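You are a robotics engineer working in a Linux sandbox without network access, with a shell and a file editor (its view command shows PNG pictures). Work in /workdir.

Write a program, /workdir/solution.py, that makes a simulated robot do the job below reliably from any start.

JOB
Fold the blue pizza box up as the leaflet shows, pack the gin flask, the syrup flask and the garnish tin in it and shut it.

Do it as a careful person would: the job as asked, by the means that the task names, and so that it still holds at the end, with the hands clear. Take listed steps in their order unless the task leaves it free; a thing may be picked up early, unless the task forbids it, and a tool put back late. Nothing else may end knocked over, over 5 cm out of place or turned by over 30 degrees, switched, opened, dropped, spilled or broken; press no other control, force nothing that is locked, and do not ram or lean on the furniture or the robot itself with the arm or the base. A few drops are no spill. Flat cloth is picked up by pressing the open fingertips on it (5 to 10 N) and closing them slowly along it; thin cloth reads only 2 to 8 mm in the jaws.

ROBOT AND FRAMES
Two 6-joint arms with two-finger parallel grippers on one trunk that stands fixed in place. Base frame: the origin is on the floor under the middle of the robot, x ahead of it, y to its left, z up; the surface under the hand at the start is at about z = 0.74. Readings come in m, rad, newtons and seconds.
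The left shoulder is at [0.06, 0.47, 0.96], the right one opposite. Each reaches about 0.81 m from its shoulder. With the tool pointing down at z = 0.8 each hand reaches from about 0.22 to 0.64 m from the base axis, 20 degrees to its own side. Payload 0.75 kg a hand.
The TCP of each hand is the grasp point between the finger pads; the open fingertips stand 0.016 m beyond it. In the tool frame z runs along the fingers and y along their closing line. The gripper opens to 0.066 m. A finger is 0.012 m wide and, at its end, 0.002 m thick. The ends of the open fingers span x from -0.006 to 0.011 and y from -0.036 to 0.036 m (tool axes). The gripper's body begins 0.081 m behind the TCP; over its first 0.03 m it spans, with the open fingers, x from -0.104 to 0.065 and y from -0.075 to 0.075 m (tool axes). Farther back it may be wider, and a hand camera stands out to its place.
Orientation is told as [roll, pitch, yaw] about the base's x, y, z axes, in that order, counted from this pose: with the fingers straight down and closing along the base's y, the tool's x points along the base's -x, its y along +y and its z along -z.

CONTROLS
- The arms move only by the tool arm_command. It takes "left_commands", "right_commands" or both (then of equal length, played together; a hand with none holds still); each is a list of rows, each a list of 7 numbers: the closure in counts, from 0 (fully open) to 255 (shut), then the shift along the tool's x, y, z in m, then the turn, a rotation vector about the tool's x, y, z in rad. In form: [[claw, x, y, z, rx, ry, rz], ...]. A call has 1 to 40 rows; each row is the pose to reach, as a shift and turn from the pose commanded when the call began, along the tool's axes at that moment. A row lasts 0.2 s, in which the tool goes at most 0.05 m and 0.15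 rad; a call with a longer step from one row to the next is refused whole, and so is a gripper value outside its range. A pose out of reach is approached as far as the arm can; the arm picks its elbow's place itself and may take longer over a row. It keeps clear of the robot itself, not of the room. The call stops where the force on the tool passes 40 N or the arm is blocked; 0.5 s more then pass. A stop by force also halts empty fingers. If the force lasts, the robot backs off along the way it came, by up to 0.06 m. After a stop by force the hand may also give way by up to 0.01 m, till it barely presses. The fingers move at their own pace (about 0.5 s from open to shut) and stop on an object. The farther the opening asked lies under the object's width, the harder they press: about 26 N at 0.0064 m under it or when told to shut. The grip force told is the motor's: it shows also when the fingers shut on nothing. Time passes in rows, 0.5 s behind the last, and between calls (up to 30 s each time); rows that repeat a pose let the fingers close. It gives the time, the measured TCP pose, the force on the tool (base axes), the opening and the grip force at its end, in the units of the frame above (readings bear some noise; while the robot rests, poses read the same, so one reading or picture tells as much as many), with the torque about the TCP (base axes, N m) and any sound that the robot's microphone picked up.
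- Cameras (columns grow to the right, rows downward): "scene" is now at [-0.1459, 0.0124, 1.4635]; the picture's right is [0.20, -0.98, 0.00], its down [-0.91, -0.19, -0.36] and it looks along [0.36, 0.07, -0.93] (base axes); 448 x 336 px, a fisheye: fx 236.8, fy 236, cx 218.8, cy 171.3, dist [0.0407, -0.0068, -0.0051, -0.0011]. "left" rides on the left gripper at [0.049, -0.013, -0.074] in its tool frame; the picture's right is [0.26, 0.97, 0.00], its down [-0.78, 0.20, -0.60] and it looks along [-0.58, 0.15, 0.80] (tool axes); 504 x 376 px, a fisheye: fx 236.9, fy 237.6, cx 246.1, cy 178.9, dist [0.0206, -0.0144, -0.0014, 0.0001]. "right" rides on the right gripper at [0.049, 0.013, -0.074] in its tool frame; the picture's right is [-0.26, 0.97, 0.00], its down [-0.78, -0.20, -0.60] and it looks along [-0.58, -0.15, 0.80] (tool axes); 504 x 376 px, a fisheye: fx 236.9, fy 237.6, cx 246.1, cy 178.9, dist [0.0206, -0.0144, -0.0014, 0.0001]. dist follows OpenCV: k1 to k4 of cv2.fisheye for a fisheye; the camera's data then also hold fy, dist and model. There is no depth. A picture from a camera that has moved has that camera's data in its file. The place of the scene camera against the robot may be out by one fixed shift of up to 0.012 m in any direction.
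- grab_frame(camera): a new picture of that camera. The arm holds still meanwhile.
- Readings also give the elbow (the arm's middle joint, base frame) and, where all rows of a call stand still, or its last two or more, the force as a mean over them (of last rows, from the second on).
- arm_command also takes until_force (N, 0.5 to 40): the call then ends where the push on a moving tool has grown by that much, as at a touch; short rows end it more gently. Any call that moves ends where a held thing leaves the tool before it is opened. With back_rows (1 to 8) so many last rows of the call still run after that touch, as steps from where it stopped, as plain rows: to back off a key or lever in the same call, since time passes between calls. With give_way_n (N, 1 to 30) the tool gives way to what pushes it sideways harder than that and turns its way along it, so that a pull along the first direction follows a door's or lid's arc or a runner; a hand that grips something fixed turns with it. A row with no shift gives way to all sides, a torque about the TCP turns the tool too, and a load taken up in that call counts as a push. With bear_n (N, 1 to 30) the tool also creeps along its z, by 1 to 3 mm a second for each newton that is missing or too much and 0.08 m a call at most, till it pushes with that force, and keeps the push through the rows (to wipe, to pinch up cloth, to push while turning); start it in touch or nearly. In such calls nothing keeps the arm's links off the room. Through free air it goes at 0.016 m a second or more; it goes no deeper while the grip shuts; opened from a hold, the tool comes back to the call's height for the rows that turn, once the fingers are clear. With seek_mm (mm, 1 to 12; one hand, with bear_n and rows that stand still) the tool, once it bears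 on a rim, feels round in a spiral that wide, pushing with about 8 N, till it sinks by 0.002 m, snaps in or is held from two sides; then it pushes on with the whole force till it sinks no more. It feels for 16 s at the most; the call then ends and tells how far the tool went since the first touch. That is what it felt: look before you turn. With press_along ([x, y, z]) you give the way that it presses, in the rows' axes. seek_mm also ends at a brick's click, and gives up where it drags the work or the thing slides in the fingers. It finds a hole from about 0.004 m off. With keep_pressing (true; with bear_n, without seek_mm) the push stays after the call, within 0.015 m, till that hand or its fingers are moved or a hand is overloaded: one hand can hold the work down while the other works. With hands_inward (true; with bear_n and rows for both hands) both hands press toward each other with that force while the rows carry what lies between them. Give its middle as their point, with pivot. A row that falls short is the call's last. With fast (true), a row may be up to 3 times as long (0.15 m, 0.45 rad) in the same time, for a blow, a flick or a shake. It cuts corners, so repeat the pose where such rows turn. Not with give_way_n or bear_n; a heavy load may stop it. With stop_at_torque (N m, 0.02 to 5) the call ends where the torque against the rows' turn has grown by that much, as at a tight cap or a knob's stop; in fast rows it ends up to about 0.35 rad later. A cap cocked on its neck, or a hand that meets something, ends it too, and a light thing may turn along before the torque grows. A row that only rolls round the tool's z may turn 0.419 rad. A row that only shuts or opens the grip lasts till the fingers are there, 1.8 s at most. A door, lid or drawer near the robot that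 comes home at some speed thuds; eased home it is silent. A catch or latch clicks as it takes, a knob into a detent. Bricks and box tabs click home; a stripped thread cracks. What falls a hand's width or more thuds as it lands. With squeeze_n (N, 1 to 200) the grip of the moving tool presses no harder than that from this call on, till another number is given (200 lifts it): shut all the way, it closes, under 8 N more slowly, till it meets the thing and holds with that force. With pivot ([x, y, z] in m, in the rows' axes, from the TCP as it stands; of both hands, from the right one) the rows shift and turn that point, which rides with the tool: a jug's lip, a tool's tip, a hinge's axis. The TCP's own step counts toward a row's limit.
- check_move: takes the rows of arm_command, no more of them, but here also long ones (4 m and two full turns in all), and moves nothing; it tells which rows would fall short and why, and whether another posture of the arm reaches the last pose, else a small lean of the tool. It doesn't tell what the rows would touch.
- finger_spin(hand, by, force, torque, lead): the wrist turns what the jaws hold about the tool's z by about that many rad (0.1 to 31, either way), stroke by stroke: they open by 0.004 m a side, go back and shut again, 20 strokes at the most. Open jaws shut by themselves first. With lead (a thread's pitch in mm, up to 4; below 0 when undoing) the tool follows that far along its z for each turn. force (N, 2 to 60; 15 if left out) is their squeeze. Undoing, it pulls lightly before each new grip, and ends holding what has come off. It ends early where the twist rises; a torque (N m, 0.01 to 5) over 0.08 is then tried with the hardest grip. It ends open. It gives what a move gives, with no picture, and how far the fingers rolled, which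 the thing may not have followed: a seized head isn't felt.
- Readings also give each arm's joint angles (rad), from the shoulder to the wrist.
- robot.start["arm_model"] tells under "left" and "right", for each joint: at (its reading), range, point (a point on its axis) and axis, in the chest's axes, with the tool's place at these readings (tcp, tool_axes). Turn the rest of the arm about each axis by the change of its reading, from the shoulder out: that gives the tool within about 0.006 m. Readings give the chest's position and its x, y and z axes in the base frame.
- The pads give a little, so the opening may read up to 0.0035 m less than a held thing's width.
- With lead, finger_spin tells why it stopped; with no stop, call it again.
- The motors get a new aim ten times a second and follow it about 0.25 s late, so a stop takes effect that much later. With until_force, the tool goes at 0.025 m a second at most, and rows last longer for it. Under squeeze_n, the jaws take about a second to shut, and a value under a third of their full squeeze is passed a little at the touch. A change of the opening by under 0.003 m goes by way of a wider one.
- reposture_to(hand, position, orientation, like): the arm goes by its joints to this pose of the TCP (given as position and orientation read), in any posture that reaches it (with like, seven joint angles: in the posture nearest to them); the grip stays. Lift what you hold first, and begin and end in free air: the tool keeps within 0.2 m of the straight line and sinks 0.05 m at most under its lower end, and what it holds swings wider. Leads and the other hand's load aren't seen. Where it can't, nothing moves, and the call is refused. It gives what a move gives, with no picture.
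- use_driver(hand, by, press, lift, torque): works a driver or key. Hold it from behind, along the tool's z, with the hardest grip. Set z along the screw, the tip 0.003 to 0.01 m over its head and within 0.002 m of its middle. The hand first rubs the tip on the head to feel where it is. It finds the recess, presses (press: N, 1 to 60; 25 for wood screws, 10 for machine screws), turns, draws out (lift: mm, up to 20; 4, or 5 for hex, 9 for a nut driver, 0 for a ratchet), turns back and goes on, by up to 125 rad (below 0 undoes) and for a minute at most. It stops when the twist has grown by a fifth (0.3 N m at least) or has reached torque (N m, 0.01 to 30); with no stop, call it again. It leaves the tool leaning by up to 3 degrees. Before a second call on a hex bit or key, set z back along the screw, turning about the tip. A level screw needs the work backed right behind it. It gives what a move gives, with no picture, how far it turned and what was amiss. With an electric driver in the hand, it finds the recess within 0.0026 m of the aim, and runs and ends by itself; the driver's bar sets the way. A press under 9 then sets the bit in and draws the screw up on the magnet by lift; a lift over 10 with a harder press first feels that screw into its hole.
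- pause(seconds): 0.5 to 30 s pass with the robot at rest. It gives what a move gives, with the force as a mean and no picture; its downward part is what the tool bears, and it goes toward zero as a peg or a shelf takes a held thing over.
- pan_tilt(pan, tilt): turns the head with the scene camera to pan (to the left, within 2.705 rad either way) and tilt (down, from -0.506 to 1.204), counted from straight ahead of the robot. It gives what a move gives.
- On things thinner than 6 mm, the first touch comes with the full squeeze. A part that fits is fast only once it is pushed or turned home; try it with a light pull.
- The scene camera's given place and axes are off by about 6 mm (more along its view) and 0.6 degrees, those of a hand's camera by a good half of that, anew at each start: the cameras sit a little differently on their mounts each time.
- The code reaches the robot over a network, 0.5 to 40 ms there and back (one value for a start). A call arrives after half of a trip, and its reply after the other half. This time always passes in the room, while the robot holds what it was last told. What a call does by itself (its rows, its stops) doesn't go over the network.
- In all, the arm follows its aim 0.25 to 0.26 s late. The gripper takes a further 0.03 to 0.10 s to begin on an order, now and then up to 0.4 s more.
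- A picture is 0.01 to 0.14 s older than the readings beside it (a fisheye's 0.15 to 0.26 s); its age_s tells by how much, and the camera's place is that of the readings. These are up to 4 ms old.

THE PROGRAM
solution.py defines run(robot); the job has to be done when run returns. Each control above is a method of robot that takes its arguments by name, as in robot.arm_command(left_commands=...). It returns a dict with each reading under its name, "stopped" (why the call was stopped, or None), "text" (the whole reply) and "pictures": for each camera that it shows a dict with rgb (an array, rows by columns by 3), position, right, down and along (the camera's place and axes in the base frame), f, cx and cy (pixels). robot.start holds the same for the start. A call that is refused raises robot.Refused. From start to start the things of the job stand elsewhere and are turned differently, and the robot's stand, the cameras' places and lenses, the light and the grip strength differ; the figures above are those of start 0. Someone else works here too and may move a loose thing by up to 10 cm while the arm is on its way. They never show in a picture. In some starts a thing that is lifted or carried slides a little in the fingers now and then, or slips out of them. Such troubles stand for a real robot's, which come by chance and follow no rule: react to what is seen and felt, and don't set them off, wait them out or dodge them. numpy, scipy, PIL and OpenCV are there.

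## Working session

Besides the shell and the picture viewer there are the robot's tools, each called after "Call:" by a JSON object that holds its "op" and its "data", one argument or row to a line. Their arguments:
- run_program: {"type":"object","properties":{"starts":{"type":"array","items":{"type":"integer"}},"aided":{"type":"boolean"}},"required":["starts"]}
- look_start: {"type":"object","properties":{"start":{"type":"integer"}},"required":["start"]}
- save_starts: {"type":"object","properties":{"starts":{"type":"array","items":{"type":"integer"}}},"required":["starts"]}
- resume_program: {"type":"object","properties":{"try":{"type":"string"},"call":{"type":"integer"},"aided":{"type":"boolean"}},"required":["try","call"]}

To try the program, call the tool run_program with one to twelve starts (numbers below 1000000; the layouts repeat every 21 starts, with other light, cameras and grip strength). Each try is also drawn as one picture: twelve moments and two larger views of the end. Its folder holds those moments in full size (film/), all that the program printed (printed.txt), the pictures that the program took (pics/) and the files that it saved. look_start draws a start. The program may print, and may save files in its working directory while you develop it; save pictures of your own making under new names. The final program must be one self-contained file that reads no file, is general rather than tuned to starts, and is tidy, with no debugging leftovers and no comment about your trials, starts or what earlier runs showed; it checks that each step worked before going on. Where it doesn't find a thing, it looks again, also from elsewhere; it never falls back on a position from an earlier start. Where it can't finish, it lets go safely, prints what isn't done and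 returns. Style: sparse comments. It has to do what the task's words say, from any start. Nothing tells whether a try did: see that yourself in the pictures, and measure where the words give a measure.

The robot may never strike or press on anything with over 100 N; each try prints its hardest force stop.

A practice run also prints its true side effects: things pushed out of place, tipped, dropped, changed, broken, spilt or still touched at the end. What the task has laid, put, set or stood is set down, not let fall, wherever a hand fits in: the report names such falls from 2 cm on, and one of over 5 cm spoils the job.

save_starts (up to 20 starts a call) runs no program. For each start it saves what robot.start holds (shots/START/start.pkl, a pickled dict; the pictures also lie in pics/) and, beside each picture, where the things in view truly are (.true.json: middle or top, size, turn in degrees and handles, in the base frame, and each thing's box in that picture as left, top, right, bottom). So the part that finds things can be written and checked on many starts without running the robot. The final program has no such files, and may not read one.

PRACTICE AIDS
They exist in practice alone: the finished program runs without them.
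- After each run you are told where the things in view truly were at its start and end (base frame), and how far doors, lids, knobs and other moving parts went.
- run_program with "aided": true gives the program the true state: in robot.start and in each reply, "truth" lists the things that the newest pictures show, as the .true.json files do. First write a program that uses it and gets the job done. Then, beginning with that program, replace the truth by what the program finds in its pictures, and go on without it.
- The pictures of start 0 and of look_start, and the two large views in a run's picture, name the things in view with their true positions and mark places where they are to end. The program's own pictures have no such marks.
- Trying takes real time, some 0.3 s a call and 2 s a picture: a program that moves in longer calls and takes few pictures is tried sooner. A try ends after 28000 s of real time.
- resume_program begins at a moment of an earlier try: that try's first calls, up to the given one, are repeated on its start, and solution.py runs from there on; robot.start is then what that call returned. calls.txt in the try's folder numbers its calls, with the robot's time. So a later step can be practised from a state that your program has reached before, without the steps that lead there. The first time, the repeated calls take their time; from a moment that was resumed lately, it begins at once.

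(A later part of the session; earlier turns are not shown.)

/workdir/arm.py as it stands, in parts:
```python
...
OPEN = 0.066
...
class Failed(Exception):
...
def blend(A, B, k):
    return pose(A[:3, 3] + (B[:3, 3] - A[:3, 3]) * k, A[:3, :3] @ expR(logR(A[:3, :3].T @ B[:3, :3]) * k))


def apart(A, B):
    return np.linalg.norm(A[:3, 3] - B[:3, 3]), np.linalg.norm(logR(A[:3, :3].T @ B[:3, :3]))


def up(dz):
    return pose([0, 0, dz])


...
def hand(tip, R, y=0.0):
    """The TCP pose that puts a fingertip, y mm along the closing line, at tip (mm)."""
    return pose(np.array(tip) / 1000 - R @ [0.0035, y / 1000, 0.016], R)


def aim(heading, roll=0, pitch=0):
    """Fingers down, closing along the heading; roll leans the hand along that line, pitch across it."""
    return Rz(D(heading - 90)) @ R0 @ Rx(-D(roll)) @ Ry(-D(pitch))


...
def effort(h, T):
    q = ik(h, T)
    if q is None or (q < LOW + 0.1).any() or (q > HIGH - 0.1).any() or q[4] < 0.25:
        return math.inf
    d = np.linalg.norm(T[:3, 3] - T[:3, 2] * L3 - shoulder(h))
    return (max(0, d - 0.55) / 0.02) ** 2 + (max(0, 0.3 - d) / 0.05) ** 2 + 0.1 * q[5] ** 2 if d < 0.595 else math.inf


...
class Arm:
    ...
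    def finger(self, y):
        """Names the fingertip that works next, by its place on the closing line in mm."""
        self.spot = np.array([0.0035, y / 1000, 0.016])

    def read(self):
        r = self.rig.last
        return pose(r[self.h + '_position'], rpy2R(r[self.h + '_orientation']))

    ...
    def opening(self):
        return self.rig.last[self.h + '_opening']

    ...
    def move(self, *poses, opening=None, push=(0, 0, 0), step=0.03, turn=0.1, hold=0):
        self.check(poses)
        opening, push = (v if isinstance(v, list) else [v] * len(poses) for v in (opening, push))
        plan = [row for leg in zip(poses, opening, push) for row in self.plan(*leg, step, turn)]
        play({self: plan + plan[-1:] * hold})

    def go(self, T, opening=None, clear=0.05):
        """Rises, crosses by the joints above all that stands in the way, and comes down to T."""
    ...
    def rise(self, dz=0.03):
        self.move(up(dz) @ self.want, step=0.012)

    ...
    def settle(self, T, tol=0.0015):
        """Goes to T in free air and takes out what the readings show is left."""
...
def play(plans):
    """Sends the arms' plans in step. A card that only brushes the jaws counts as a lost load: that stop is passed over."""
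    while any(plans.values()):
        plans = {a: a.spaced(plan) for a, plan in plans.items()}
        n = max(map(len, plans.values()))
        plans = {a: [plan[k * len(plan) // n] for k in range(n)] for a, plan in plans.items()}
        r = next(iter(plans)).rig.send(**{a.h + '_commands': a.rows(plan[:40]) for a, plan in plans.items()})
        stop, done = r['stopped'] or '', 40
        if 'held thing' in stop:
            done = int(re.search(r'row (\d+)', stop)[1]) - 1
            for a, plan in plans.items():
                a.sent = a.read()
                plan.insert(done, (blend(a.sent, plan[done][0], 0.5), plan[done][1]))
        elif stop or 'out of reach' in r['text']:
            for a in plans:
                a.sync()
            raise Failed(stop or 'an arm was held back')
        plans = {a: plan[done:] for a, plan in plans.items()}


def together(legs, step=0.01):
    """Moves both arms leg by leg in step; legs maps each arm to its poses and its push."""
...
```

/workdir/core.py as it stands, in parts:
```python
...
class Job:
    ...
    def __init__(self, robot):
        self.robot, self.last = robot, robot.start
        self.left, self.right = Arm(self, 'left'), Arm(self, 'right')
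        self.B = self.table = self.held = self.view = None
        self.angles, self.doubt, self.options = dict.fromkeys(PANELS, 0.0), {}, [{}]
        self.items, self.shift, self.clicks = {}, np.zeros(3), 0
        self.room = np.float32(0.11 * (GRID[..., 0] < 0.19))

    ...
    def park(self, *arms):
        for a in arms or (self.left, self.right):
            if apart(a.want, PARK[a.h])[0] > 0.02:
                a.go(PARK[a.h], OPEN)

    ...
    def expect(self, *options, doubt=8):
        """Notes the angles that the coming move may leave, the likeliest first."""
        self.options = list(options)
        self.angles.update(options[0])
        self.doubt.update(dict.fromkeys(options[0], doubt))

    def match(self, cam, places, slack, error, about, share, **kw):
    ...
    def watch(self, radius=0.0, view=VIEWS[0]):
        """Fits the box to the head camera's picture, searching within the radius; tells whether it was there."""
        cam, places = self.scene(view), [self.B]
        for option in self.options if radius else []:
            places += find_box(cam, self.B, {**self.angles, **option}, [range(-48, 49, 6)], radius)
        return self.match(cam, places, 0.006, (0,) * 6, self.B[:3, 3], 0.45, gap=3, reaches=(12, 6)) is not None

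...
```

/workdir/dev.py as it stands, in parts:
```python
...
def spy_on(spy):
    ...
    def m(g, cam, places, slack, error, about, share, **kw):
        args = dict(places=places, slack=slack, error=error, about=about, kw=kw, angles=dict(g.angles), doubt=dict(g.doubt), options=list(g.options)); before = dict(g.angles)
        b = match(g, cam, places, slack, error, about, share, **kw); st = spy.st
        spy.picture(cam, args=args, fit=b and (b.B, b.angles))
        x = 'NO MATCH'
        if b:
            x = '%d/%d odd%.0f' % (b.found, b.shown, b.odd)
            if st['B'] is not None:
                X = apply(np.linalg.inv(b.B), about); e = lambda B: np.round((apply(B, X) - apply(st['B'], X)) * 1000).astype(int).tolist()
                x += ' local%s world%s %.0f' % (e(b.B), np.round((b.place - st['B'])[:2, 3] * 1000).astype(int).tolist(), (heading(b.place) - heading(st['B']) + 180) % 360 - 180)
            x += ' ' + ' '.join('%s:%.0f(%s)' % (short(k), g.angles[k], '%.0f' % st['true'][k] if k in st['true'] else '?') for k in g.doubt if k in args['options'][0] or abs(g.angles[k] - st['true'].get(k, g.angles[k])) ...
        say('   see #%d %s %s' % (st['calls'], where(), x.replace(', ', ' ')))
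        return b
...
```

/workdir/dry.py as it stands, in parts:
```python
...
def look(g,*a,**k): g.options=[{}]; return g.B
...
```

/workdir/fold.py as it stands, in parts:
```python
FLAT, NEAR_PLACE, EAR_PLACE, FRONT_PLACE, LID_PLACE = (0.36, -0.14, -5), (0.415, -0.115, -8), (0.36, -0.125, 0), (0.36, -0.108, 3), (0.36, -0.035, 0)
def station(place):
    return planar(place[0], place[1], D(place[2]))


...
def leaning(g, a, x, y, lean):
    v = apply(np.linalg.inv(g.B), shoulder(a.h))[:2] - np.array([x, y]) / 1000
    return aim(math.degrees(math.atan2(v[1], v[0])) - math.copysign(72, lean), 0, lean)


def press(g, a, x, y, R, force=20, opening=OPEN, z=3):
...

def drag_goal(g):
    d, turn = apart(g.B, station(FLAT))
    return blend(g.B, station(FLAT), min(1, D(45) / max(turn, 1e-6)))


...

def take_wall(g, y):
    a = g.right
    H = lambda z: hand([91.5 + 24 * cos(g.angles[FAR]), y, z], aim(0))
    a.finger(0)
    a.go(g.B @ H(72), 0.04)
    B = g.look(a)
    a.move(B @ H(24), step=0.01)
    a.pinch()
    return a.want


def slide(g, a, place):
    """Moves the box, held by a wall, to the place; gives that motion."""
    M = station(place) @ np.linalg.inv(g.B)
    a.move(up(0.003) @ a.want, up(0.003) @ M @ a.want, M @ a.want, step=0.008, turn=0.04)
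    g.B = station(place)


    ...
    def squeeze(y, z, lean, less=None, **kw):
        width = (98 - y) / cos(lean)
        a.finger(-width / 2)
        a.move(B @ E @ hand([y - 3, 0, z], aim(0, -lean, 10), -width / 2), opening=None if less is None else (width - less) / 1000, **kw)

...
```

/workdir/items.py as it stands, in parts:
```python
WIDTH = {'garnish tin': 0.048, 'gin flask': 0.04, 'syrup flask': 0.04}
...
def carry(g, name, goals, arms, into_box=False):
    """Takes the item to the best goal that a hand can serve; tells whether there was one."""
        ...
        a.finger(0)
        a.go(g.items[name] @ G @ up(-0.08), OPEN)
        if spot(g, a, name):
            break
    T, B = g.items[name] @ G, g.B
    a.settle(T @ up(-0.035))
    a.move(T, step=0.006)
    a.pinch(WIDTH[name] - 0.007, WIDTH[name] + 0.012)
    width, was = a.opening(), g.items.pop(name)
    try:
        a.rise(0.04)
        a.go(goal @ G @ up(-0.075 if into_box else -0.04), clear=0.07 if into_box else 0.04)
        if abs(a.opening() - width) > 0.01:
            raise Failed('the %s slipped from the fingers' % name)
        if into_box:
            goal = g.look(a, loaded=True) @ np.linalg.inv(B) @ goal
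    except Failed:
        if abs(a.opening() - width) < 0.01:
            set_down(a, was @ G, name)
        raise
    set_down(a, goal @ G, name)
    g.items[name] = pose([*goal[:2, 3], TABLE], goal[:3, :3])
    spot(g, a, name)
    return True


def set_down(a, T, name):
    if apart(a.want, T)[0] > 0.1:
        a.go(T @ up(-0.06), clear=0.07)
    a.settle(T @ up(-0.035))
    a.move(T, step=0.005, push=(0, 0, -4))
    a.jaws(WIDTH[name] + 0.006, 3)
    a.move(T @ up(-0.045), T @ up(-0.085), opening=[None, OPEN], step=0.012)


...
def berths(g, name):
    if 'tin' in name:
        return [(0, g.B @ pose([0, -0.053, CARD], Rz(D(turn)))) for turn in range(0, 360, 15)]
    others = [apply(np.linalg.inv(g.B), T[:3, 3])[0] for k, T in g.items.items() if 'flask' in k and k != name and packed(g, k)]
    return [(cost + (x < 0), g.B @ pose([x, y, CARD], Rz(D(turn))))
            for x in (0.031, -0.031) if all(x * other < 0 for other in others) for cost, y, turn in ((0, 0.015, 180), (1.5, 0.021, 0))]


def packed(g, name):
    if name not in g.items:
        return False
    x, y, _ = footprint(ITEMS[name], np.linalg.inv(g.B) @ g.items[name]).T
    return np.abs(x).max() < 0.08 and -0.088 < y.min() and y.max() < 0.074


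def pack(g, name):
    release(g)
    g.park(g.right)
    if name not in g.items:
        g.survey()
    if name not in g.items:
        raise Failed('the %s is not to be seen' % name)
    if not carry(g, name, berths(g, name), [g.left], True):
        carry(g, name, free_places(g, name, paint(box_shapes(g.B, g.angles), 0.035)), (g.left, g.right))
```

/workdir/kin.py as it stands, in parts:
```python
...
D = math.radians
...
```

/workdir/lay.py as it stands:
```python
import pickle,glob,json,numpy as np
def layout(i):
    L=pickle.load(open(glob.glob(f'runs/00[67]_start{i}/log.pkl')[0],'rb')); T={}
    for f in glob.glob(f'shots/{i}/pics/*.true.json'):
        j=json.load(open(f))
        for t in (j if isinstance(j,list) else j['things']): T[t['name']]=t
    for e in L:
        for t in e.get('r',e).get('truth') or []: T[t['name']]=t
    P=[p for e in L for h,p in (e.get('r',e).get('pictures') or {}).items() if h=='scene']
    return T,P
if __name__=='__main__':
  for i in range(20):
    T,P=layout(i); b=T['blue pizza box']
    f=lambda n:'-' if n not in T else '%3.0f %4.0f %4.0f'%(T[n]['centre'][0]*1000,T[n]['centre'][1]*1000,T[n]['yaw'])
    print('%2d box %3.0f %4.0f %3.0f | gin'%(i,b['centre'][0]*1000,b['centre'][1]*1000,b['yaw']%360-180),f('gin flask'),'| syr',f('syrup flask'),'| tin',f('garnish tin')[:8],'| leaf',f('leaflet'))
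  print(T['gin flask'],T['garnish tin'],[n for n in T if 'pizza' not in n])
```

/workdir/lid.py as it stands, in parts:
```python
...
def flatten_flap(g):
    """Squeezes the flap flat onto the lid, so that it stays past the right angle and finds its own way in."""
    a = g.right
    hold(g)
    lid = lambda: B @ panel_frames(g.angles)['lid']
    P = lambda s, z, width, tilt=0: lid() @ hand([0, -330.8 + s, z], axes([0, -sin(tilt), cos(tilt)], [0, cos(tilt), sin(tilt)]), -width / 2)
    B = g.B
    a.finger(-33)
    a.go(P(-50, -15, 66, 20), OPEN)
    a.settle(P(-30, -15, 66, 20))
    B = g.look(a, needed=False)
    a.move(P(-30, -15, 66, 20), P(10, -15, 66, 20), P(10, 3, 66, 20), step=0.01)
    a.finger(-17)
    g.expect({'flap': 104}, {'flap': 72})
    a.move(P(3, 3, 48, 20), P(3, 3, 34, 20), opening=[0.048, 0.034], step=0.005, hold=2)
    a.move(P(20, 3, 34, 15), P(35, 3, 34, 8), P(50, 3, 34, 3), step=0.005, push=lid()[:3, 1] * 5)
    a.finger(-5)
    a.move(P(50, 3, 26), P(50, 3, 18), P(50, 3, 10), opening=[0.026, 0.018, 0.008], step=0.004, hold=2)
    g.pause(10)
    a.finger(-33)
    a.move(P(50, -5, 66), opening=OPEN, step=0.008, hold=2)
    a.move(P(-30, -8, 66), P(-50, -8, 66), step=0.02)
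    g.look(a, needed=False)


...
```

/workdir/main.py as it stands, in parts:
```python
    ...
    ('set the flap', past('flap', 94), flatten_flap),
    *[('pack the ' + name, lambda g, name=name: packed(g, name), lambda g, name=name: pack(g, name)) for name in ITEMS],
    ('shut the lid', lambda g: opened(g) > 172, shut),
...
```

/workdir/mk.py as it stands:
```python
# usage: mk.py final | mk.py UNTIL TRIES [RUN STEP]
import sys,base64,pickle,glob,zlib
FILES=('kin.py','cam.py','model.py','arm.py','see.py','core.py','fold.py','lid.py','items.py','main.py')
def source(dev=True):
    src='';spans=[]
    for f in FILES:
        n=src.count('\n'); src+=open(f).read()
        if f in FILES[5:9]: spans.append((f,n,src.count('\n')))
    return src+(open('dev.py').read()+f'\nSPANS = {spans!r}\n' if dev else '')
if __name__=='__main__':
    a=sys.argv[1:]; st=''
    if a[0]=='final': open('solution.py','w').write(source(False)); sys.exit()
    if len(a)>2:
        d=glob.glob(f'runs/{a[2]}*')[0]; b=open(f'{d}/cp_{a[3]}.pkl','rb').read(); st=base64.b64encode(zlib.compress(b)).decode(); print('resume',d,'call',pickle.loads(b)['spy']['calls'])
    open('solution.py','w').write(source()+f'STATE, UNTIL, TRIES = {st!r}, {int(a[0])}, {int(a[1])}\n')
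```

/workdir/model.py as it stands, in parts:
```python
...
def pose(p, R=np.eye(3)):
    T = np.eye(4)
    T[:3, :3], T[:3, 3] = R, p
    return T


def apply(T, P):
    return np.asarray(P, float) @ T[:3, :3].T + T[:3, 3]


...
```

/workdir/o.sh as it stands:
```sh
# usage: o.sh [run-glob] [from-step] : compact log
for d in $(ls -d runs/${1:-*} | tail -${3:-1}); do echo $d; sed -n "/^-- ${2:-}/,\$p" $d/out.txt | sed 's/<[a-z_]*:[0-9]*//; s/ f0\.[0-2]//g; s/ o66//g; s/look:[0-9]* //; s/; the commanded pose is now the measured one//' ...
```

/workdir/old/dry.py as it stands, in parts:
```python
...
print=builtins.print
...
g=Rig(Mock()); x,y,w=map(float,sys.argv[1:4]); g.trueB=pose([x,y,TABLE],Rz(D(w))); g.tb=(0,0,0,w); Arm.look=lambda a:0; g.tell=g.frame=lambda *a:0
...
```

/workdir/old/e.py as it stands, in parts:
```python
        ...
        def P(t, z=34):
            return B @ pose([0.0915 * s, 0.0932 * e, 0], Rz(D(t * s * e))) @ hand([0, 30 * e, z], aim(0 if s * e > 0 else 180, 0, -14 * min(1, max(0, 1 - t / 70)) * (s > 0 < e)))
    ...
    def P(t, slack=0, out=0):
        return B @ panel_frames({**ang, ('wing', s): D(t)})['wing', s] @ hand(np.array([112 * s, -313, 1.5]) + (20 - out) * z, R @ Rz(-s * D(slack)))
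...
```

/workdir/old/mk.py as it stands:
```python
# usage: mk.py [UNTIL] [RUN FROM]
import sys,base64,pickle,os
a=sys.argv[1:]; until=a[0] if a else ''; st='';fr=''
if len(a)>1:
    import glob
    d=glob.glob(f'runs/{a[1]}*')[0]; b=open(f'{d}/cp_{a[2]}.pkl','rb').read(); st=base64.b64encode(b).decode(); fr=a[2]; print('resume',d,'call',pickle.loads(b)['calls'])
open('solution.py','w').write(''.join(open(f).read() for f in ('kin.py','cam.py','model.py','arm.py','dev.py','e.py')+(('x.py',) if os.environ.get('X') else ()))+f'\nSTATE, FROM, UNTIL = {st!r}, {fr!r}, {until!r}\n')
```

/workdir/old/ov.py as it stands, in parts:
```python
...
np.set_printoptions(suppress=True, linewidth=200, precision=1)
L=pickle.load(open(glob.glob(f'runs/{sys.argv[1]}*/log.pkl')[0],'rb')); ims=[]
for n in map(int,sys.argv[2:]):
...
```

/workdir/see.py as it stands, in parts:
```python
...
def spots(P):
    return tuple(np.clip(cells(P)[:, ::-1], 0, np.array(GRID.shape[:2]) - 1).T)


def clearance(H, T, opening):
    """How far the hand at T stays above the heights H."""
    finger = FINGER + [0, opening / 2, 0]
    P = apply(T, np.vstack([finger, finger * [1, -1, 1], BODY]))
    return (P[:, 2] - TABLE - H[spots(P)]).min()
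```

View /workdir/v/a.png

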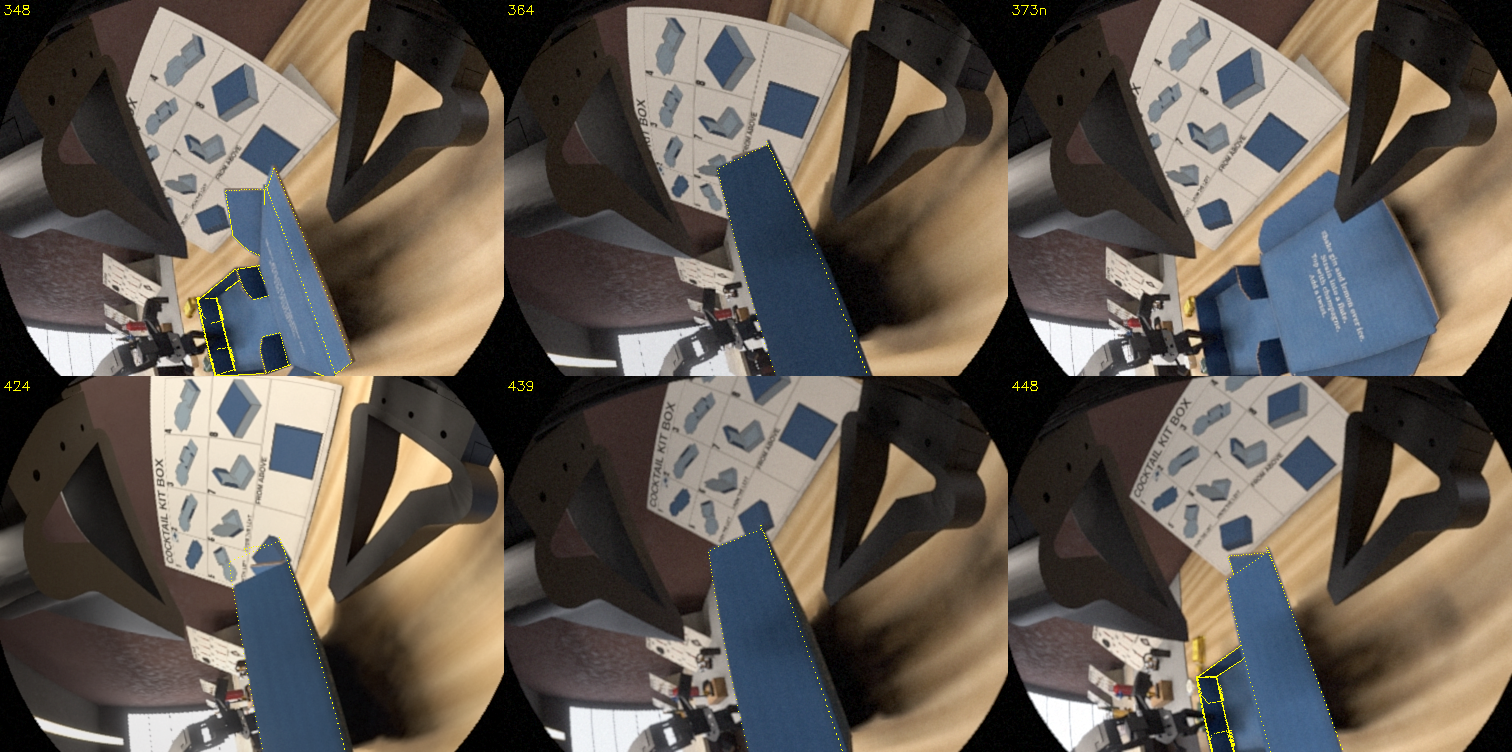

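```bash
cd /workdir && python3 - <<'EOF'
import re
def sub(f,a,b):
    s=open(f).read(); assert s.count(a)==1,(f,a,s.count(a)); open(f,'w').write(s.replace(a,b))
s=open('fold.py').read()
i,j=s.index('def drag_goal'),s.index('def take_wall')
s=s[:i]+'''def touch(g, a, goal, wanted, leans):
    """Where and how the hand best presses on the blank, near y = wanted, to slide it to the goal."""
    H = cv2.dilate(g.room, np.ones((9, 9)))

    def cost(way):
        ends = [B @ hand([*way[:2], 0], way[2]) for B in (g.B, goal)]
        free = all(clearance(H, up(0.008) @ T, OPEN) > 0 and g.table[spots(apply(T, [[0, 0.04, 0], [0, -0.04, 0]]))].all() for T in ends)
        return sum(effort(a.h, T) for T in ends) + abs(way[1] - wanted) / 100 + abs(way[0]) / 100 if free else math.inf

    best = min([(x, y, R) for x in (-45, 0, 45) for y in (-240, -180, -120, -70, -30) for lean in leans if a is g.right
                for R in (aim(0), aim(180))] + [(x, y, leaning(g, a, x, y, lean)) for x in (-45, 0, 45) for y in (60, 120, 175) for lean in leans if a is g.left], key=cost)
    return best if cost(best) < math.inf else None


def drag(g):
    """Slides the flat blank to its working place under the pressed fingertips; it takes both hands to turn it."""
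    turn = apart(g.B, station(FLAT))[1]
    goal = blend(g.B, station(FLAT), min(1, D(45) / max(turn, 1e-6)))
    touches = {g.right: touch(g, g.right, goal, -240, [0]), g.left: touch(g, g.left, goal, 175, [20, 30, 38])}
    if turn < D(4) or not all(touches.values()):
        goal = pose(station(FLAT)[:3, 3], g.B[:3, :3])
        touches = {g.right: touch(g, g.right, goal, -70, [0])}
    if not all(touches.values()):
        raise Failed('the blank is out of reach')
    for a, way in touches.items():
        press(g, a, *way, 13)
    legs = {}
    for a in touches:
        way = [blend(g.B, goal, k / 6) @ np.linalg.inv(g.B) @ a.want for k in range(1, 7)]
        ahead = (way[-1] - a.want)[:3, 3]
        legs[a] = way, 7 * ahead / (np.linalg.norm(ahead) + 0.005) - [0, 0, 13]
    together(legs, 0.006)
    g.B = goal
    for a in touches:
        a.rise()
    g.park()
    g.watch(0.25)


'''+s[j:]
s=s.replace('''def touch(g, a, goal, wanted, leans):''','''def touch(g, a, goal, wanted):''').replace('''    best = min([(x, y, R) for x in (-45, 0, 45) for y in (-240, -180, -120, -70, -30) for lean in leans if a is g.right
                for R in (aim(0), aim(180))] + [(x, y, leaning(g, a, x, y, lean)) for x in (-45, 0, 45) for y in (60, 120, 175) for lean in leans if a is g.left], key=cost)
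''','''    if a is g.right:
        ways = itertools.product((-45, 0, 45), (-240, -180, -120, -70, -30), (aim(0), aim(180)))
    else:
        ways = [(x, y, leaning(g, a, x, y, lean)) for x, y, lean in itertools.product((-45, 0, 45), (60, 120, 175), (20, 30, 38))]
    best = min(ways, key=cost)
''').replace("-240, [0])","-240)").replace("175, [20, 30, 38])","175)").replace("-70, [0])","-70)")
s=s.replace('"""Moves the box, held by a wall, to the place; gives that motion."""','"""Moves the box, held by a wall, to the place."""')
open('fold.py','w').write(s)
sub('lid.py','''    a.move(P(-30, -15, 66, 20), P(10, -15, 66, 20), P(10, 3, 66, 20), step=0.01)
    a.finger(-17)
    g.expect({'flap': 104}, {'flap': 72})
    a.move(P(3, 3, 48, 20), P(3, 3, 34, 20), opening=[0.048, 0.034], step=0.005, hold=2)
    a.move(P(20, 3, 34, 15), P(35, 3, 34, 8), P(50, 3, 34, 3), step=0.005, push=lid()[:3, 1] * 5)
    a.finger(-5)
    a.move(P(50, 3, 26), P(50, 3, 18), P(50, 3, 10), opening=[0.026, 0.018, 0.008], step=0.004, hold=2)
''','''    a.finger(-22)
    a.move(P(-25, -12, 44, 20), opening=0.044, hold=2)
    a.settle(P(-10, -12, 44, 20), 0.003)
    g.expect({'flap': 104}, {'flap': 72})
    a.move(P(5, -12, 44, 20), P(18, -9, 40, 20), P(30, -2, 32, 15), P(42, 3, 26, 8), opening=[0.044, 0.04, 0.032, 0.026], step=0.004, push=lid()[:3, 1] * 4)
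    a.finger(-5)
    a.move(P(48, 3, 18, 3), P(50, 3, 10), opening=[0.018, 0.008], step=0.003, hold=2)
''')
sub('items.py','''    width, was = a.opening(), g.items.pop(name)
''','''    was = g.items.pop(name)
''')
sub('items.py','''        if abs(a.opening() - width) > 0.01:
            raise Failed('the %s slipped from the fingers' % name)
        if into_box:
            goal = g.look(a, loaded=True) @ np.linalg.inv(B) @ goal
    except Failed:
        if abs(a.opening() - width) < 0.01:
            set_down(a, was @ G, name)
        raise
''','''        if into_box and holds(a, name):
            goal = g.look(a, loaded=True) @ np.linalg.inv(B) @ goal
    except Failed:
        set_down(a, was @ G, name)
        raise
''')
sub('items.py','''def set_down(a, T, name):
    if apart(a.want, T)[0] > 0.1:
        a.go(T @ up(-0.06), clear=0.07)
    a.settle(T @ up(-0.035))
    a.move(T, step=0.005, push=(0, 0, -4))
''','''def holds(a, name):
    return a.squeeze() > 10 and a.opening() > WIDTH[name] - 0.012


def set_down(a, T, name):
    if holds(a, name) and apart(a.want, T)[0] > 0.1:
        a.go(T @ up(-0.06), clear=0.07)
    if holds(a, name):
        a.settle(T @ up(-0.035), 0.0025)
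    if not holds(a, name):
        raise Failed('the %s slipped from the fingers' % name)
    a.move(T, step=0.005, push=(0, 0, -4))
''')
sub('items.py','if packed(g, k)]' if False else "and k != name and packed(g, k)]","and k != name and inside(g, k)]")
sub('items.py','def packed(g, name):','def inside(g, name):')
sub('items.py','''    if not carry(g, name, berths(g, name), [g.left], True):
        carry(''','''    if carry(g, name, berths(g, name), [g.left], True) or inside(g, name):
        g.laid.add(name)
    else:
        carry(''')
sub('main.py',"lambda g, name=name: packed(g, name)","lambda g, name=name: name in g.laid and inside(g, name)")
sub('core.py',"self.items, self.shift, self.clicks = {}, np.zeros(3), 0","self.items, self.laid, self.shift, self.clicks = {}, set(), np.zeros(3), 0")
EOF
grep -n 'packed\|drag_goal' dry.py; cat dry.py | head -50
cat > sm.py <<'EOF'
# usage: sm.py RUN : anomalies and the state after each step
import sys,glob,re
for d in sorted(glob.glob(f'runs/{sys.argv[1]}*')):
    print('==',d[5:]); st={}; out=[]; step=''; last=None
    KEY={1:['box'],2:['s+'],3:['s-'],4:['s-','s+'],5:['e++','e-+','e+-','e--'],6:['front'],7:['front','top','inner'],8:[],9:['back','lid'],10:['w+'],11:['w-'],12:['flap','back'],13:['flap','back','lid'],14:['gar'],15:['gin'],16:['syr'],17:['box']}
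    for l in open(d+'/out.txt'):
        l=l.rstrip()
        if l.startswith('#'):
            st.update(re.findall(r' ([a-z+-]+)=(\S+)',l)); last=l.split()[0]
            if 'click' in l: out.append('click%d'%l.count('click'))
            for x in l.split(' !')[1:]:
                if 'held thing' not in x and 'click' not in x: out.append('\n   %s %s !%s\n'%(last,l.split()[1],x[:110]))
        elif l.startswith('-- ') or l.startswith('END'):
            if step!='' and step in KEY: out.append('%d:%s'%(step,'/'.join(st.get(k,'?') for k in KEY[step])))
            m=re.match(r'-- (\d+)',l); step=int(m[1]) if m else ''
            if not m: out.append('\n  '+l)
        elif 'FAILED' in l or 'GAVE' in l or 'CRASH' in l or 'Error' in l or 'NO MATCH' in l: out.append('\n   %s %s\n'%(last,l.strip()[:150]))
    print('  '+' '.join(out).replace('\n \n','\n'))
EOF
python3 sm.py 072
```

```text
# usage: dry.py layouts... : reach / leaflet check without the robot
import sys,pickle,time
from mk import source
from lay import layout
exec(source()+"STATE=''\n")
say=builtins.print
Failed.__init__=lambda e,*a:(Exception.__init__(e,*a),print('    FAILED',where(),*a))[0]
class Mock:
    class Refused(Exception): pass
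    def __init__(s,i):
        s.start=pickle.load(open(f'shots/{i}/start.pkl','rb')); s.r=dict(s.start,text='',stopped=None); s.T,s.P=layout(i)
    def arm_command(s,**kw):
        for h in SIDE:
            if h+'_commands' in kw:
                a=getattr(g,h); T=fk(h,a.q); s.r[h+'_position']=T[:3,3]; s.r[h+'_orientation']=Rot.from_matrix(T[:3,:3]@R0).as_euler('xyz'); s.r[h+'_opening']=OPEN*(1-a.grip/255); s.r[h+'_grasp_force']=5; s.r[h+'_joint angles']=np.insert(a.q,2,0)
        s.r['t']+=.2*len(list(kw.values())[0])+.5; s.n=getattr(s,'n',0)+1
        return dict(s.r)
    def pause(s,seconds): s.r['t']+=seconds; return dict(s.r)
plan0=Arm.plan
def plan(a,T,*r):
    out=plan0(a,T,*r); w=where()
    d=np.linalg.norm(T[:3,3]-T[:3,2]*L3-shoulder(a.h)); c=clearance(g.room-(g.room<.001),T,OPEN*(1-a.grip/255))
    if d>.592: warn[w+' far']=max(warn.get(w+' far',0),round(d*1000))
    if c<0: warn[w+' room']=min(warn.get(w+' room',0),round(c*1000))
    if np.abs(a.q[[3,5]]).max()>2.9: warn[w+' wrist']=round(np.abs(a.q[[3,5]]).max(),2)
    if abs(a.q[4])<.12: warn[w+' sing']=round(a.q[4],2)
    return out
Arm.plan=plan; Arm.pinch=lambda a,*r:a.jaws(0)
def look(g,*a,**k): g.options=[{}]; return g.B
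Job.look=look; Job.watch=lambda g,*a:look(g) is not None; Job.survey=lambda g:g.park()
def spot(g,a,n): return True
sd=set_down
def set_down(a,T,name): sd(a,T,name); V and print('    ',a.h,name,np.round(T[:2,3]*1000),'lean %.0f'%math.degrees(math.acos(-T[2,2])))
V='-v' in sys.argv; last=int(sys.argv[sys.argv.index('-u')+1]) if '-u' in sys.argv else 99
for i in [int(x) for x in sys.argv[1:(sys.argv+['-v']).index('-u' if '-u' in sys.argv else '-v')]]:
    m=Mock(i); g=Job(m); warn={}; b=m.T['blue pizza box']; g.B=planar(*b['centre'][:2],D(b['yaw']-180)); t0=time.time()
    g.items={n:planar(*m.T[n]['centre'][:2],D(m.T[n]['yaw'])) for n in ITEMS}
    cam=Cam(m.P[-1]); cam.view=clear_view(cam,'scene'); B=find_box(cam,g.B,{},[[0]],.05)[0]; cam.p+=(g.B-Sight(cam,B,{},{},(.008,.008,.05),(0,0,.008,0,0,0),B[:3,3],gap=3,reaches=(12,6)).B)[:3,3]
    map_table(g,cam); g.park(); g.clicks=2; print(i)
    for what,done,step in STEPS[1:last]:
        try:
            for k in range(3):
                if not done(g): step(g)
            if not done(g): print('   NOT DONE',what)
            if 'ready' in what and in_the_way(g): print('   in the way',in_the_way(g))
        except Failed as e: break
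    print('   t %.0f calls %d cpu %.0f'%(m.r['t'],m.n,time.time()-t0),warn)
== 072_start12
  1:358,-137,-6,0 2:95 3:18 4:93/88 5:82/85/87/86 6:13 click2 7:90/80/99 8: 9:35/-0.7 10:55 11:56 12:76/25 13:103/32/-6 14:361,-77,5,1,16 15:394,-10,-179,0,14 16:330,-7,180,0,14 17:353,-26,-1,0 
  -- DONE t 1054 
  END front=90 inner=98 top=81 s+=90 s-=90 e++=90 e-+=90 back=90 e+-=90 e--=86 lid=92 w-=88 flap=102 w+=88
== 072_start17
  1:364,-149,-2,0 2:95 3:19 4:95/89 5:85/87/87/87 6:15 click2 7:89/80/99 8: 9:35/9 10:57 11:54 12:72/32 13:104/36/8 14:364,-90,-34,2,16 15:394,-18,-179,2,15 16:330,-21,1,2,15 17:362,-41,2,0 
  -- DONE t 1032 
  END back=90 e+-=90 lid=92 e--=86 w+=88 s+=91 w-=88 s-=90 flap=103 front=90 e-+=90 top=80 inner=99 e++=90
== 072_start3
  1:353,-123,-6,0 2:95 3:18 4:94/90 5:86/86/87/87 6:16 click2 7:89/80/101 8: 9:37/-0.6 10:56 11:57 12:72/34 
   #371 see #373 look:85<flatten_flap:124 NO MATCH
   #371 see #373 look:85<flatten_flap:124 NO MATCH
 13:72/36/-44 14:356,-92,-174,2,16 15:392,-24,-179,2,15 16:327,-15,179,1,15 
   #450 FAILED shut:172 the lid did not come over
   #467 FAILED shut:159 the right hand cannot reach [ 0.4 -0.4  0.8]
   #469 GAVE UP shut the lid tries
 17:359,-45,-2,0 
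  END front=90 s-=91 s+=91 top=80 back=36 e-+=90 inner=99 e++=90 e--=88 e+-=87 w-=57 flap=72 lid=-45 w+=56
== 072_start8
  
   #90 GAVE UP lay the blank ready tries
 1:416,-211,-23,0 
  END s-=0 e-+=0 front=0 top=-0 e--=0 back=-0 inner=0 s+=0 e++=0 e+-=0 w-=0 lid=0 flap=0 w+=0
```

```bash
cd /workdir && sed -i "s/s.r\[h+'_grasp_force'\]=5/s.r[h+'_grasp_force']=15/; s/^sd=set_down/holds=lambda a,n:True\nsd=set_down/" dry.py && (for l in "8 5 11" "15 18 14" "0 16 6"; do python3 dry.py $l > /tmp/d_${l// /_}.txt 2>&1 & done; wait; cat /tmp/d_*.txt; rm /tmp/d_*.txt) && python3 mk.py 99 4
```

```text
0
   t 760 calls 300 cpu 6 {'shut:159 wrist': np.float64(2.91), 'shut:161 wrist': np.float64(2.91)}
16
   t 807 calls 322 cpu 6 {'shut:159 wrist': np.float64(2.91), 'shut:161 wrist': np.float64(2.91)}
6
   t 803 calls 322 cpu 6 {'shut:159 wrist': np.float64(2.91), 'shut:161 wrist': np.float64(2.91)}
15
   t 833 calls 335 cpu 8 {'shut:159 wrist': np.float64(2.91), 'shut:161 wrist': np.float64(2.91)}
18
   t 876 calls 354 cpu 9 {'park:49 far': 597, 'shut:159 wrist': np.float64(2.91), 'shut:161 wrist': np.float64(2.91)}
14
   t 799 calls 321 cpu 4 {'shut:159 wrist': np.float64(2.91), 'shut:161 wrist': np.float64(2.91)}
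8
   t 803 calls 323 cpu 7 {'shut:159 wrist': np.float64(2.91), 'shut:161 wrist': np.float64(2.91)}
5
   t 817 calls 332 cpu 8 {'shut:159 wrist': np.float64(2.91), 'shut:161 wrist': np.float64(2.91)}
11
   t 794 calls 314 cpu 5 {'shut:159 wrist': np.float64(2.91), 'shut:161 wrist': np.float64(2.91)}
```

Call:
{"op": "run_program", "data": {
  "starts": [8,3,14,18],
  "aided": true
}}

```text
start 8: the program ran to its end; ended at 1024 s after 589 calls; force stops 1, the hardest at 44 N; side effects: none; picture: runs/073_start8/film.png
truly, at the start (base frame, m): blue pizza box middle [0.457, -0.306, 0.741], turned 170.0 degrees; gin flask middle [0.511, -0.029, 0.751], turned 49.0 degrees; blue pizza box inside top [0.457, -0.307, 0.743], turned 170.0 degrees; syrup flask middle [0.479, 0.099, 0.751], turned 2.0 degrees; garnish tin middle [0.308, -0.048, 0.752], turned -178.0 degrees; blue pizza box right side middle [0.342, -0.285, 0.741], turned to 0.0 degrees (shut 90.0, open 0.0); blue pizza box right front ear middle [0.364, -0.164, 0.741], turned to -0.0 degrees (shut 90.0, open 0.0); blue pizza box front wall middle [0.479, -0.185, 0.741], turned to -0.0 degrees (shut 90.0, open 0.0); blue pizza box wall top middle [0.484, -0.157, 0.741], turned to -0.0 degrees (shut 90.0, open 0.0); blue pizza box right back ear middle [0.32, -0.404, 0.741], turned to 0.0 degrees (shut 90.0, open 0.0); blue pizza box back wall middle [0.435, -0.426, 0.741], turned to -0.0 degrees (shut 90.0, open 0.0); blue pizza box inner wall middle [0.489, -0.129, 0.741], turned to 0.0 degrees (shut 90.0, open 0.0); blue pizza box left side middle [0.572, -0.327, 0.741], turned to 0.0 degrees (shut 90.0, open 0.0); blue pizza box left front ear middle [0.594, -0.206,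 0.741], turned to -0.0 degrees (shut 90.0, open 0.0); blue pizza box left back ear middle [0.55, -0.446, 0.741], turned to 0.0 degrees (shut 90.0, open 0.0); blue pizza box right lid wing middle [0.308, -0.525, 0.741], turned to 0.0 degrees (shut 90.0, open 0.0)
truly, at the end (base frame, m): blue pizza box middle [0.363, -0.032, 0.741], turned 179.0 degrees; gin flask middle [0.392, -0.019, 0.754], turned 178.0 degrees; blue pizza box inside top [0.363, -0.034, 0.743], turned 179.0 degrees; syrup flask middle [0.439, 0.146, 0.751], turned 59.0 degrees; garnish tin middle [0.355, -0.079, 0.755], turned -178.0 degrees; blue pizza box wall top middle [0.365, 0.062, 0.793], turned to 84.3 degrees (shut 90.0, open 0.0); blue pizza box front wall middle [0.365, 0.065, 0.767], turned to 89.5 degrees (shut 90.0, open 0.0); blue pizza box inner wall middle [0.365, 0.058, 0.768], turned to 94.8 degrees (shut 90.0, open 0.0); blue pizza box left side middle [0.455, -0.034, 0.767], turned to 89.6 degrees (shut 90.0, open 0.0); siphon spout middle [0.542, 0.33, 0.778], turned -90.0 degrees; blue pizza box right side middle [0.272, -0.03, 0.767], turned to 90.2 degrees (shut 90.0, open 0.0); blue pizza box lid flap middle [0.356, -0.319, 0.871], turned to 103.6 degrees (shut 90.0, open 0.0); soda charger middle [0.54, 0.38, 0.778], turned -90.0 degrees; drying block middle [0.54, 0.38, 0.76], turned -90.0 degrees; blue pizza box left back ear middle [0.424, -0.128, 0.767], turned to 86.2 degrees (shut 90.0, open 0.0); charger holder middle [0.67, 0.305, 0.777], turned -90.0 degrees
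truly, parts that move: blue pizza box right side turns from 90 (shut) to 0 (open) degrees: 0 at the start, 0 to 158.6 on the way, 90.2 at the end; blue pizza box right front ear turns from 90 (shut) to 0 (open) degrees: -0 at the start, -71.2 to 143.4 on the way, 89.6 at the end; blue pizza box front wall turns from 90 (shut) to 0 (open) degrees: -0 at the start, -3.2 to 90.6 on the way, 89.5 at the end; blue pizza box wall top turns from 90 (shut) to 0 (open) degrees: -0 at the start, -0.2 to 97.7 on the way, 84.3 at the end; blue pizza box right back ear turns from 90 (shut) to 0 (open) degrees: 0 at the start, -71.1 to 146.5 on the way, 87 at the end; blue pizza box back wall turns from 90 (shut) to 0 (open) degrees: -0 at the start, -2.7 to 35.4 on the way, 30.3 at the end; blue pizza box inner wall turns from 90 (shut) to 0 (open) degrees: 0 at the start, 0 to 110.2 on the way, 94.8 at the end; blue pizza box left side turns from 90 (shut) to 0 (open) degrees: 0 at the start, 0 to 160.1 on the way, 89.6 at the end

start 3: the program ran to its end; ended at 948 s after 499 calls; force stops 0; side effects: none; picture: runs/073_start3/film.png
truly, at the start (base frame, m): blue pizza box middle [0.352, -0.12, 0.741], turned 174.0 degrees; gin flask middle [0.299, 0.174, 0.751], turned 25.0 degrees; blue pizza box inside top [0.352, -0.122, 0.743], turned 174.0 degrees; syrup flask middle [0.469, 0.218, 0.751], turned -167.0 degrees; garnish tin middle [0.309, 0.311, 0.752], turned 52.0 degrees; blue pizza box front wall middle [0.365, 0.002, 0.741], turned to -0.0 degrees (shut 90.0, open 0.0); blue pizza box right side middle [0.236, -0.108, 0.741], turned to 0.0 degrees (shut 90.0, open 0.0); blue pizza box left side middle [0.469, -0.132, 0.741], turned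 to 0.0 degrees (shut 90.0, open 0.0); blue pizza box wall top middle [0.368, 0.03, 0.741], turned to -0.0 degrees (shut 90.0, open 0.0); blue pizza box back wall middle [0.34, -0.242, 0.741], turned to -0.0 degrees (shut 90.0, open 0.0); blue pizza box right front ear middle [0.248, 0.014, 0.741], turned to -0.0 degrees (shut 90.0, open 0.0); blue pizza box inner wall middle [0.371, 0.059, 0.741], turned to 0.0 degrees (shut 90.0, open 0.0); blue pizza box left front ear middle [0.481, -0.01, 0.741], turned to -0.0 degrees (shut 90.0, open 0.0); blue pizza box right back ear middle [0.223, -0.229, 0.741], turned to 0.0 degrees (shut 90.0, open 0.0); blue pizza box left back ear middle [0.456, -0.253, 0.741], turned to 0.0 degrees (shut 90.0, open 0.0); leaflet middle [0.643, -0.186, 0.873], turned -92.0 degrees
truly, at the end (base frame, m): blue pizza box inside top [0.366, -0.043, 0.743], turned -179.0 degrees; blue pizza box wall top middle [0.365, 0.052, 0.793], turned to 83.2 degrees (shut 90.0, open 0.0); blue pizza box front wall middle [0.365, 0.055, 0.767], turned to 89.5 degrees (shut 90.0, open 0.0); blue pizza box inner wall middle [0.365, 0.048, 0.768], turned to 96.0 degrees (shut 90.0, open 0.0); blue pizza box back wall middle [0.367, -0.138, 0.767], turned to 90.5 degrees (shut 90.0, open 0.0); siphon spout middle [0.442, 0.53, 0.778], turned -90.0 degrees
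truly, parts that move: blue pizza box front wall turns from 90 (shut) to 0 (open) degrees: -0 at the start, -2.2 to 90.5 on the way, 89.5 at the end; blue pizza box right side turns from 90 (shut) to 0 (open) degrees: 0 at the start, 0 to 158.8 on the way, 89.7 at the end; blue pizza box left side turns from 90 (shut) to 0 (open) degrees: 0 at the start, 0 to 159.8 on the way, 89.6 at the end; blue pizza box wall top turns from 90 (shut) to 0 (open) degrees: -0 at the start, -0.2 to 97.8 on the way, 83.2 at the end; blue pizza box back wall turns from 90 (shut) to 0 (open) degrees: -0 at the start, -2.7 to 90.5 on the way, 90.5 at the end; blue pizza box right front ear turns from 90 (shut) to 0 (open) degrees: -0 at the start, -71.2 to 143.6 on the way, 89.6 at the end; blue pizza box inner wall turns from 90 (shut) to 0 (open) degrees: 0 at the start, 0 to 108.9 on the way, 96 at the end; blue pizza box left front ear turns from 90 (shut) to 0 (open) degrees: -0 at the start, -74.9 to 142.5 on the way, 90 at the end

start 14: the program ran to its end; ended at 1473 s after 798 calls; force stops 3, the hardest at 45 N; side effects: none; picture: runs/073_start14/film.png
truly, at the start (base frame, m): blue pizza box middle [0.26, -0.151, 0.741], turned -179.0 degrees; gin flask middle [0.426, 0.145, 0.751], turned 151.0 degrees; blue pizza box inside top [0.26, -0.153, 0.743], turned -179.0 degrees; syrup flask middle [0.318, 0.132, 0.751], turned -113.0 degrees; garnish tin middle [0.373, 0.241, 0.752], turned 81.0 degrees; blue pizza box left side middle [0.377, -0.149, 0.741], turned to 0.0 degrees (shut 90.0, open 0.0); blue pizza box left front ear middle [0.375, -0.027, 0.741], turned to -0.0 degrees (shut 90.0, open 0.0); blue pizza box front wall middle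 [0.258, -0.029, 0.741], turned to -0.0 degrees (shut 90.0, open 0.0); blue pizza box inner wall middle [0.257, 0.028, 0.741], turned to 0.0 degrees (shut 90.0, open 0.0); blue pizza box wall top middle [0.257, 0.0, 0.741], turned to -0.0 degrees (shut 90.0, open 0.0); blue pizza box left back ear middle [0.379, -0.271, 0.741], turned to 0.0 degrees (shut 90.0, open 0.0); blue pizza box back wall middle [0.262, -0.274, 0.741], turned to -0.0 degrees (shut 90.0, open 0.0); blue pizza box right side middle [0.143, -0.153, 0.741], turned to -0.0 degrees (shut 90.0, open 0.0); siphon spout middle [0.442, 0.43, 0.778], turned -90.0 degrees; blue pizza box right back ear middle [0.145, -0.275, 0.741], turned to 0.0 degrees (shut 90.0, open 0.0); charger holder middle [0.57, 0.405, 0.777], turned -90.0 degrees
truly, at the end (base frame, m): blue pizza box middle [0.357, -0.038, 0.741], turned 178.0 degrees; gin flask middle [0.385, -0.018, 0.754], turned 177.0 degrees; blue pizza box inside top [0.357, -0.04, 0.743], turned 178.0 degrees; syrup flask middle [0.323, -0.019, 0.754], turned 178.0 degrees; garnish tin middle [0.356, -0.092, 0.755], turned 35.0 degrees; blue pizza box lid flap middle [0.35, -0.228, 0.916], turned to 103.5 degrees (shut 90.0, open 0.0); blue pizza box right lid wing middle [0.245, -0.209, 0.833], turned to 19.3 degrees (shut 90.0, open 0.0); blue pizza box lid middle [0.351, -0.217, 0.827], turned to 69.7 degrees (shut 90.0, open 0.0); blue pizza box wall top middle [0.36, 0.055, 0.793], turned to 83.8 degrees (shut 90.0, open 0.0); blue pizza box left lid wing middle [0.457, -0.217, 0.833], turned to 15.0 degrees (shut 90.0, open 0.0); siphon spout middle [0.442, 0.43, 0.778], turned -90.0 degrees; riser tube middle [0.44, 0.53, 0.831], turned -90.0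 degrees; blue pizza box front wall middle [0.36, 0.059, 0.767], turned to 89.5 degrees (shut 90.0, open 0.0); blue pizza box inner wall middle [0.36, 0.052, 0.768], turned to 95.3 degrees (shut 90.0, open 0.0); soda charger middle [0.44, 0.48, 0.778], turned -90.0 degrees; blue pizza box right back ear middle [0.29, -0.135, 0.767], turned to 77.6 degrees (shut 90.0, open 0.0)
truly, parts that move: blue pizza box left side turns from 90 (shut) to 0 (open) degrees: 0 at the start, 0 to 159.5 on the way, 90.8 at the end; blue pizza box left front ear turns from 90 (shut) to 0 (open) degrees: -0 at the start, -73.5 to 139.5 on the way, 89.9 at the end; blue pizza box front wall turns from 90 (shut) to 0 (open) degrees: -0 at the start, -1 to 90.6 on the way, 89.5 at the end; blue pizza box inner wall turns from 90 (shut) to 0 (open) degrees: 0 at the start, -0.1 to 107.3 on the way, 95.3 at the end; blue pizza box wall top turns from 90 (shut) to 0 (open) degrees: -0 at the start, -0.4 to 98.3 on the way, 83.8 at the end; blue pizza box left back ear turns from 90 (shut) to 0 (open) degrees: 0 at the start, -73.4 to 140.8 on the way, 83.7 at the end; blue pizza box back wall turns from 90 (shut) to 0 (open) degrees: -0 at the start, -2.6 to 14 on the way, 0 at the end; blue pizza box right side turns from 90 (shut) to 0 (open) degrees: -0 at the start, -0 to 156.8 on the way, 90.2 at the end

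start 18: the program ran to its end; ended at 1447 s after 797 calls; force stops 3, the hardest at 47 N; side effects: none; picture: runs/073_start18/film.png
truly, at the start (base frame, m): blue pizza box middle [0.359, -0.283, 0.741], turned 143.0 degrees; gin flask middle [0.335, -0.041, 0.751], turned 72.0 degrees; blue pizza box inside top [0.358, -0.285, 0.743], turned 143.0 degrees; syrup flask middle [0.375, 0.103, 0.751], turned 160.0 degrees; garnish tin middle [0.591, -0.045, 0.752], turned -87.0 degrees; blue pizza box left side middle [0.452, -0.355, 0.741], turned to 0.0 degrees (shut 90.0, open 0.0); blue pizza box right front ear middle [0.34, -0.115, 0.741], turned to -0.0 degrees (shut 90.0, open 0.0); blue pizza box front wall middle [0.433, -0.186, 0.741], turned to -0.0 degrees (shut 90.0, open 0.0); blue pizza box left front ear middle [0.526, -0.258, 0.741], turned to -0.0 degrees (shut 90.0, open 0.0); blue pizza box back wall middle [0.284, -0.38, 0.741], turned to -0.0 degrees (shut 90.0, open 0.0); blue pizza box wall top middle [0.451, -0.164, 0.741], turned to -0.0 degrees (shut 90.0, open 0.0); blue pizza box left back ear middle [0.377, -0.451, 0.741], turned to 0.0 degrees (shut 90.0, open 0.0); blue pizza box right side middle [0.266, -0.212, 0.741], turned to 0.0 degrees (shut 90.0, open 0.0); blue pizza box inner wall middle [0.468, -0.141, 0.741], turned to -0.0 degrees (shut 90.0, open 0.0); blue pizza box right back ear middle [0.192, -0.309, 0.741], turned to 0.0 degrees (shut 90.0, open 0.0); leaflet middle [0.721, -0.311, 0.873], turned -97.0 degrees
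truly, at the end (base frame, m): blue pizza box middle [0.364, -0.033, 0.741], turned -178.0 degrees; gin flask middle [0.393, -0.019, 0.754], turned -177.0 degrees; blue pizza box inside top [0.364, -0.035, 0.743], turned -178.0 degrees; syrup flask middle [0.331, -0.01, 0.754], turned -178.0 degrees; garnish tin middle [0.37, -0.086, 0.755], turned -117.0 degrees; blue pizza box lid flap middle [0.371, -0.221, 0.921], turned to 103.5 degrees (shut 90.0, open 0.0); blue pizza box right lid wing middle [0.272, -0.201, 0.842], turned to 53.6 degrees (shut 90.0, open 0.0); blue pizza box lid middle [0.371, -0.211, 0.833], turned to 64.6 degrees (shut 90.0, open 0.0); riser tube middle [0.49, 0.43, 0.831], turned -90.0 degrees; blue pizza box wall top middle [0.361, 0.06, 0.793], turned to 82.5 degrees (shut 90.0, open 0.0); blue pizza box left lid wing middle [0.471, -0.194, 0.841], turned to 49.5 degrees (shut 90.0, open 0.0); siphon spout middle [0.492, 0.33, 0.778], turned -90.0 degrees; blue pizza box front wall middle [0.361, 0.063, 0.767], turned to 89.5 degrees (shut 90.0, open 0.0); blue pizza box inner wall middle [0.361, 0.056, 0.768], turned to 96.7 degrees (shut 90.0, open 0.0); soda charger middle [0.49, 0.38, 0.778], turned -90.0 degrees; blue pizza box right back ear middle [0.305, -0.131, 0.767], turned to 86.3 degrees (shut 90.0, open 0.0)
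truly, parts that move: blue pizza box left side turns from 90 (shut) to 0 (open) degrees: 0 at the start, 0 to 159.9 on the way, 89 at the end; blue pizza box right front ear turns from 90 (shut) to 0 (open) degrees: -0 at the start, -72.2 to 144.3 on the way, 89.6 at the end; blue pizza box front wall turns from 90 (shut) to 0 (open) degrees: -0 at the start, -3.1 to 90.5 on the way, 89.5 at the end; blue pizza box left front ear turns from 90 (shut) to 0 (open) degrees: -0 at the start, -74.8 to 144.2 on the way, 90 at the end; blue pizza box back wall turns from 90 (shut) to 0 (open) degrees: -0 at the start, -2.8 to 17.6 on the way, 12.3 at the end; blue pizza box wall top turns from 90 (shut) to 0 (open) degrees: -0 at the start, -0.1 to 97.8 on the way, 82.5 at the end; blue pizza box left back ear turns from 90 (shut) to 0 (open) degrees: 0 at the start, -74.7 to 145.6 on the way, 81.6 at the end; blue pizza box right side turns from 90 (shut) to 0 (open) degrees: 0 at the start, 0 to 159 on the way, 90.1 at the end
```

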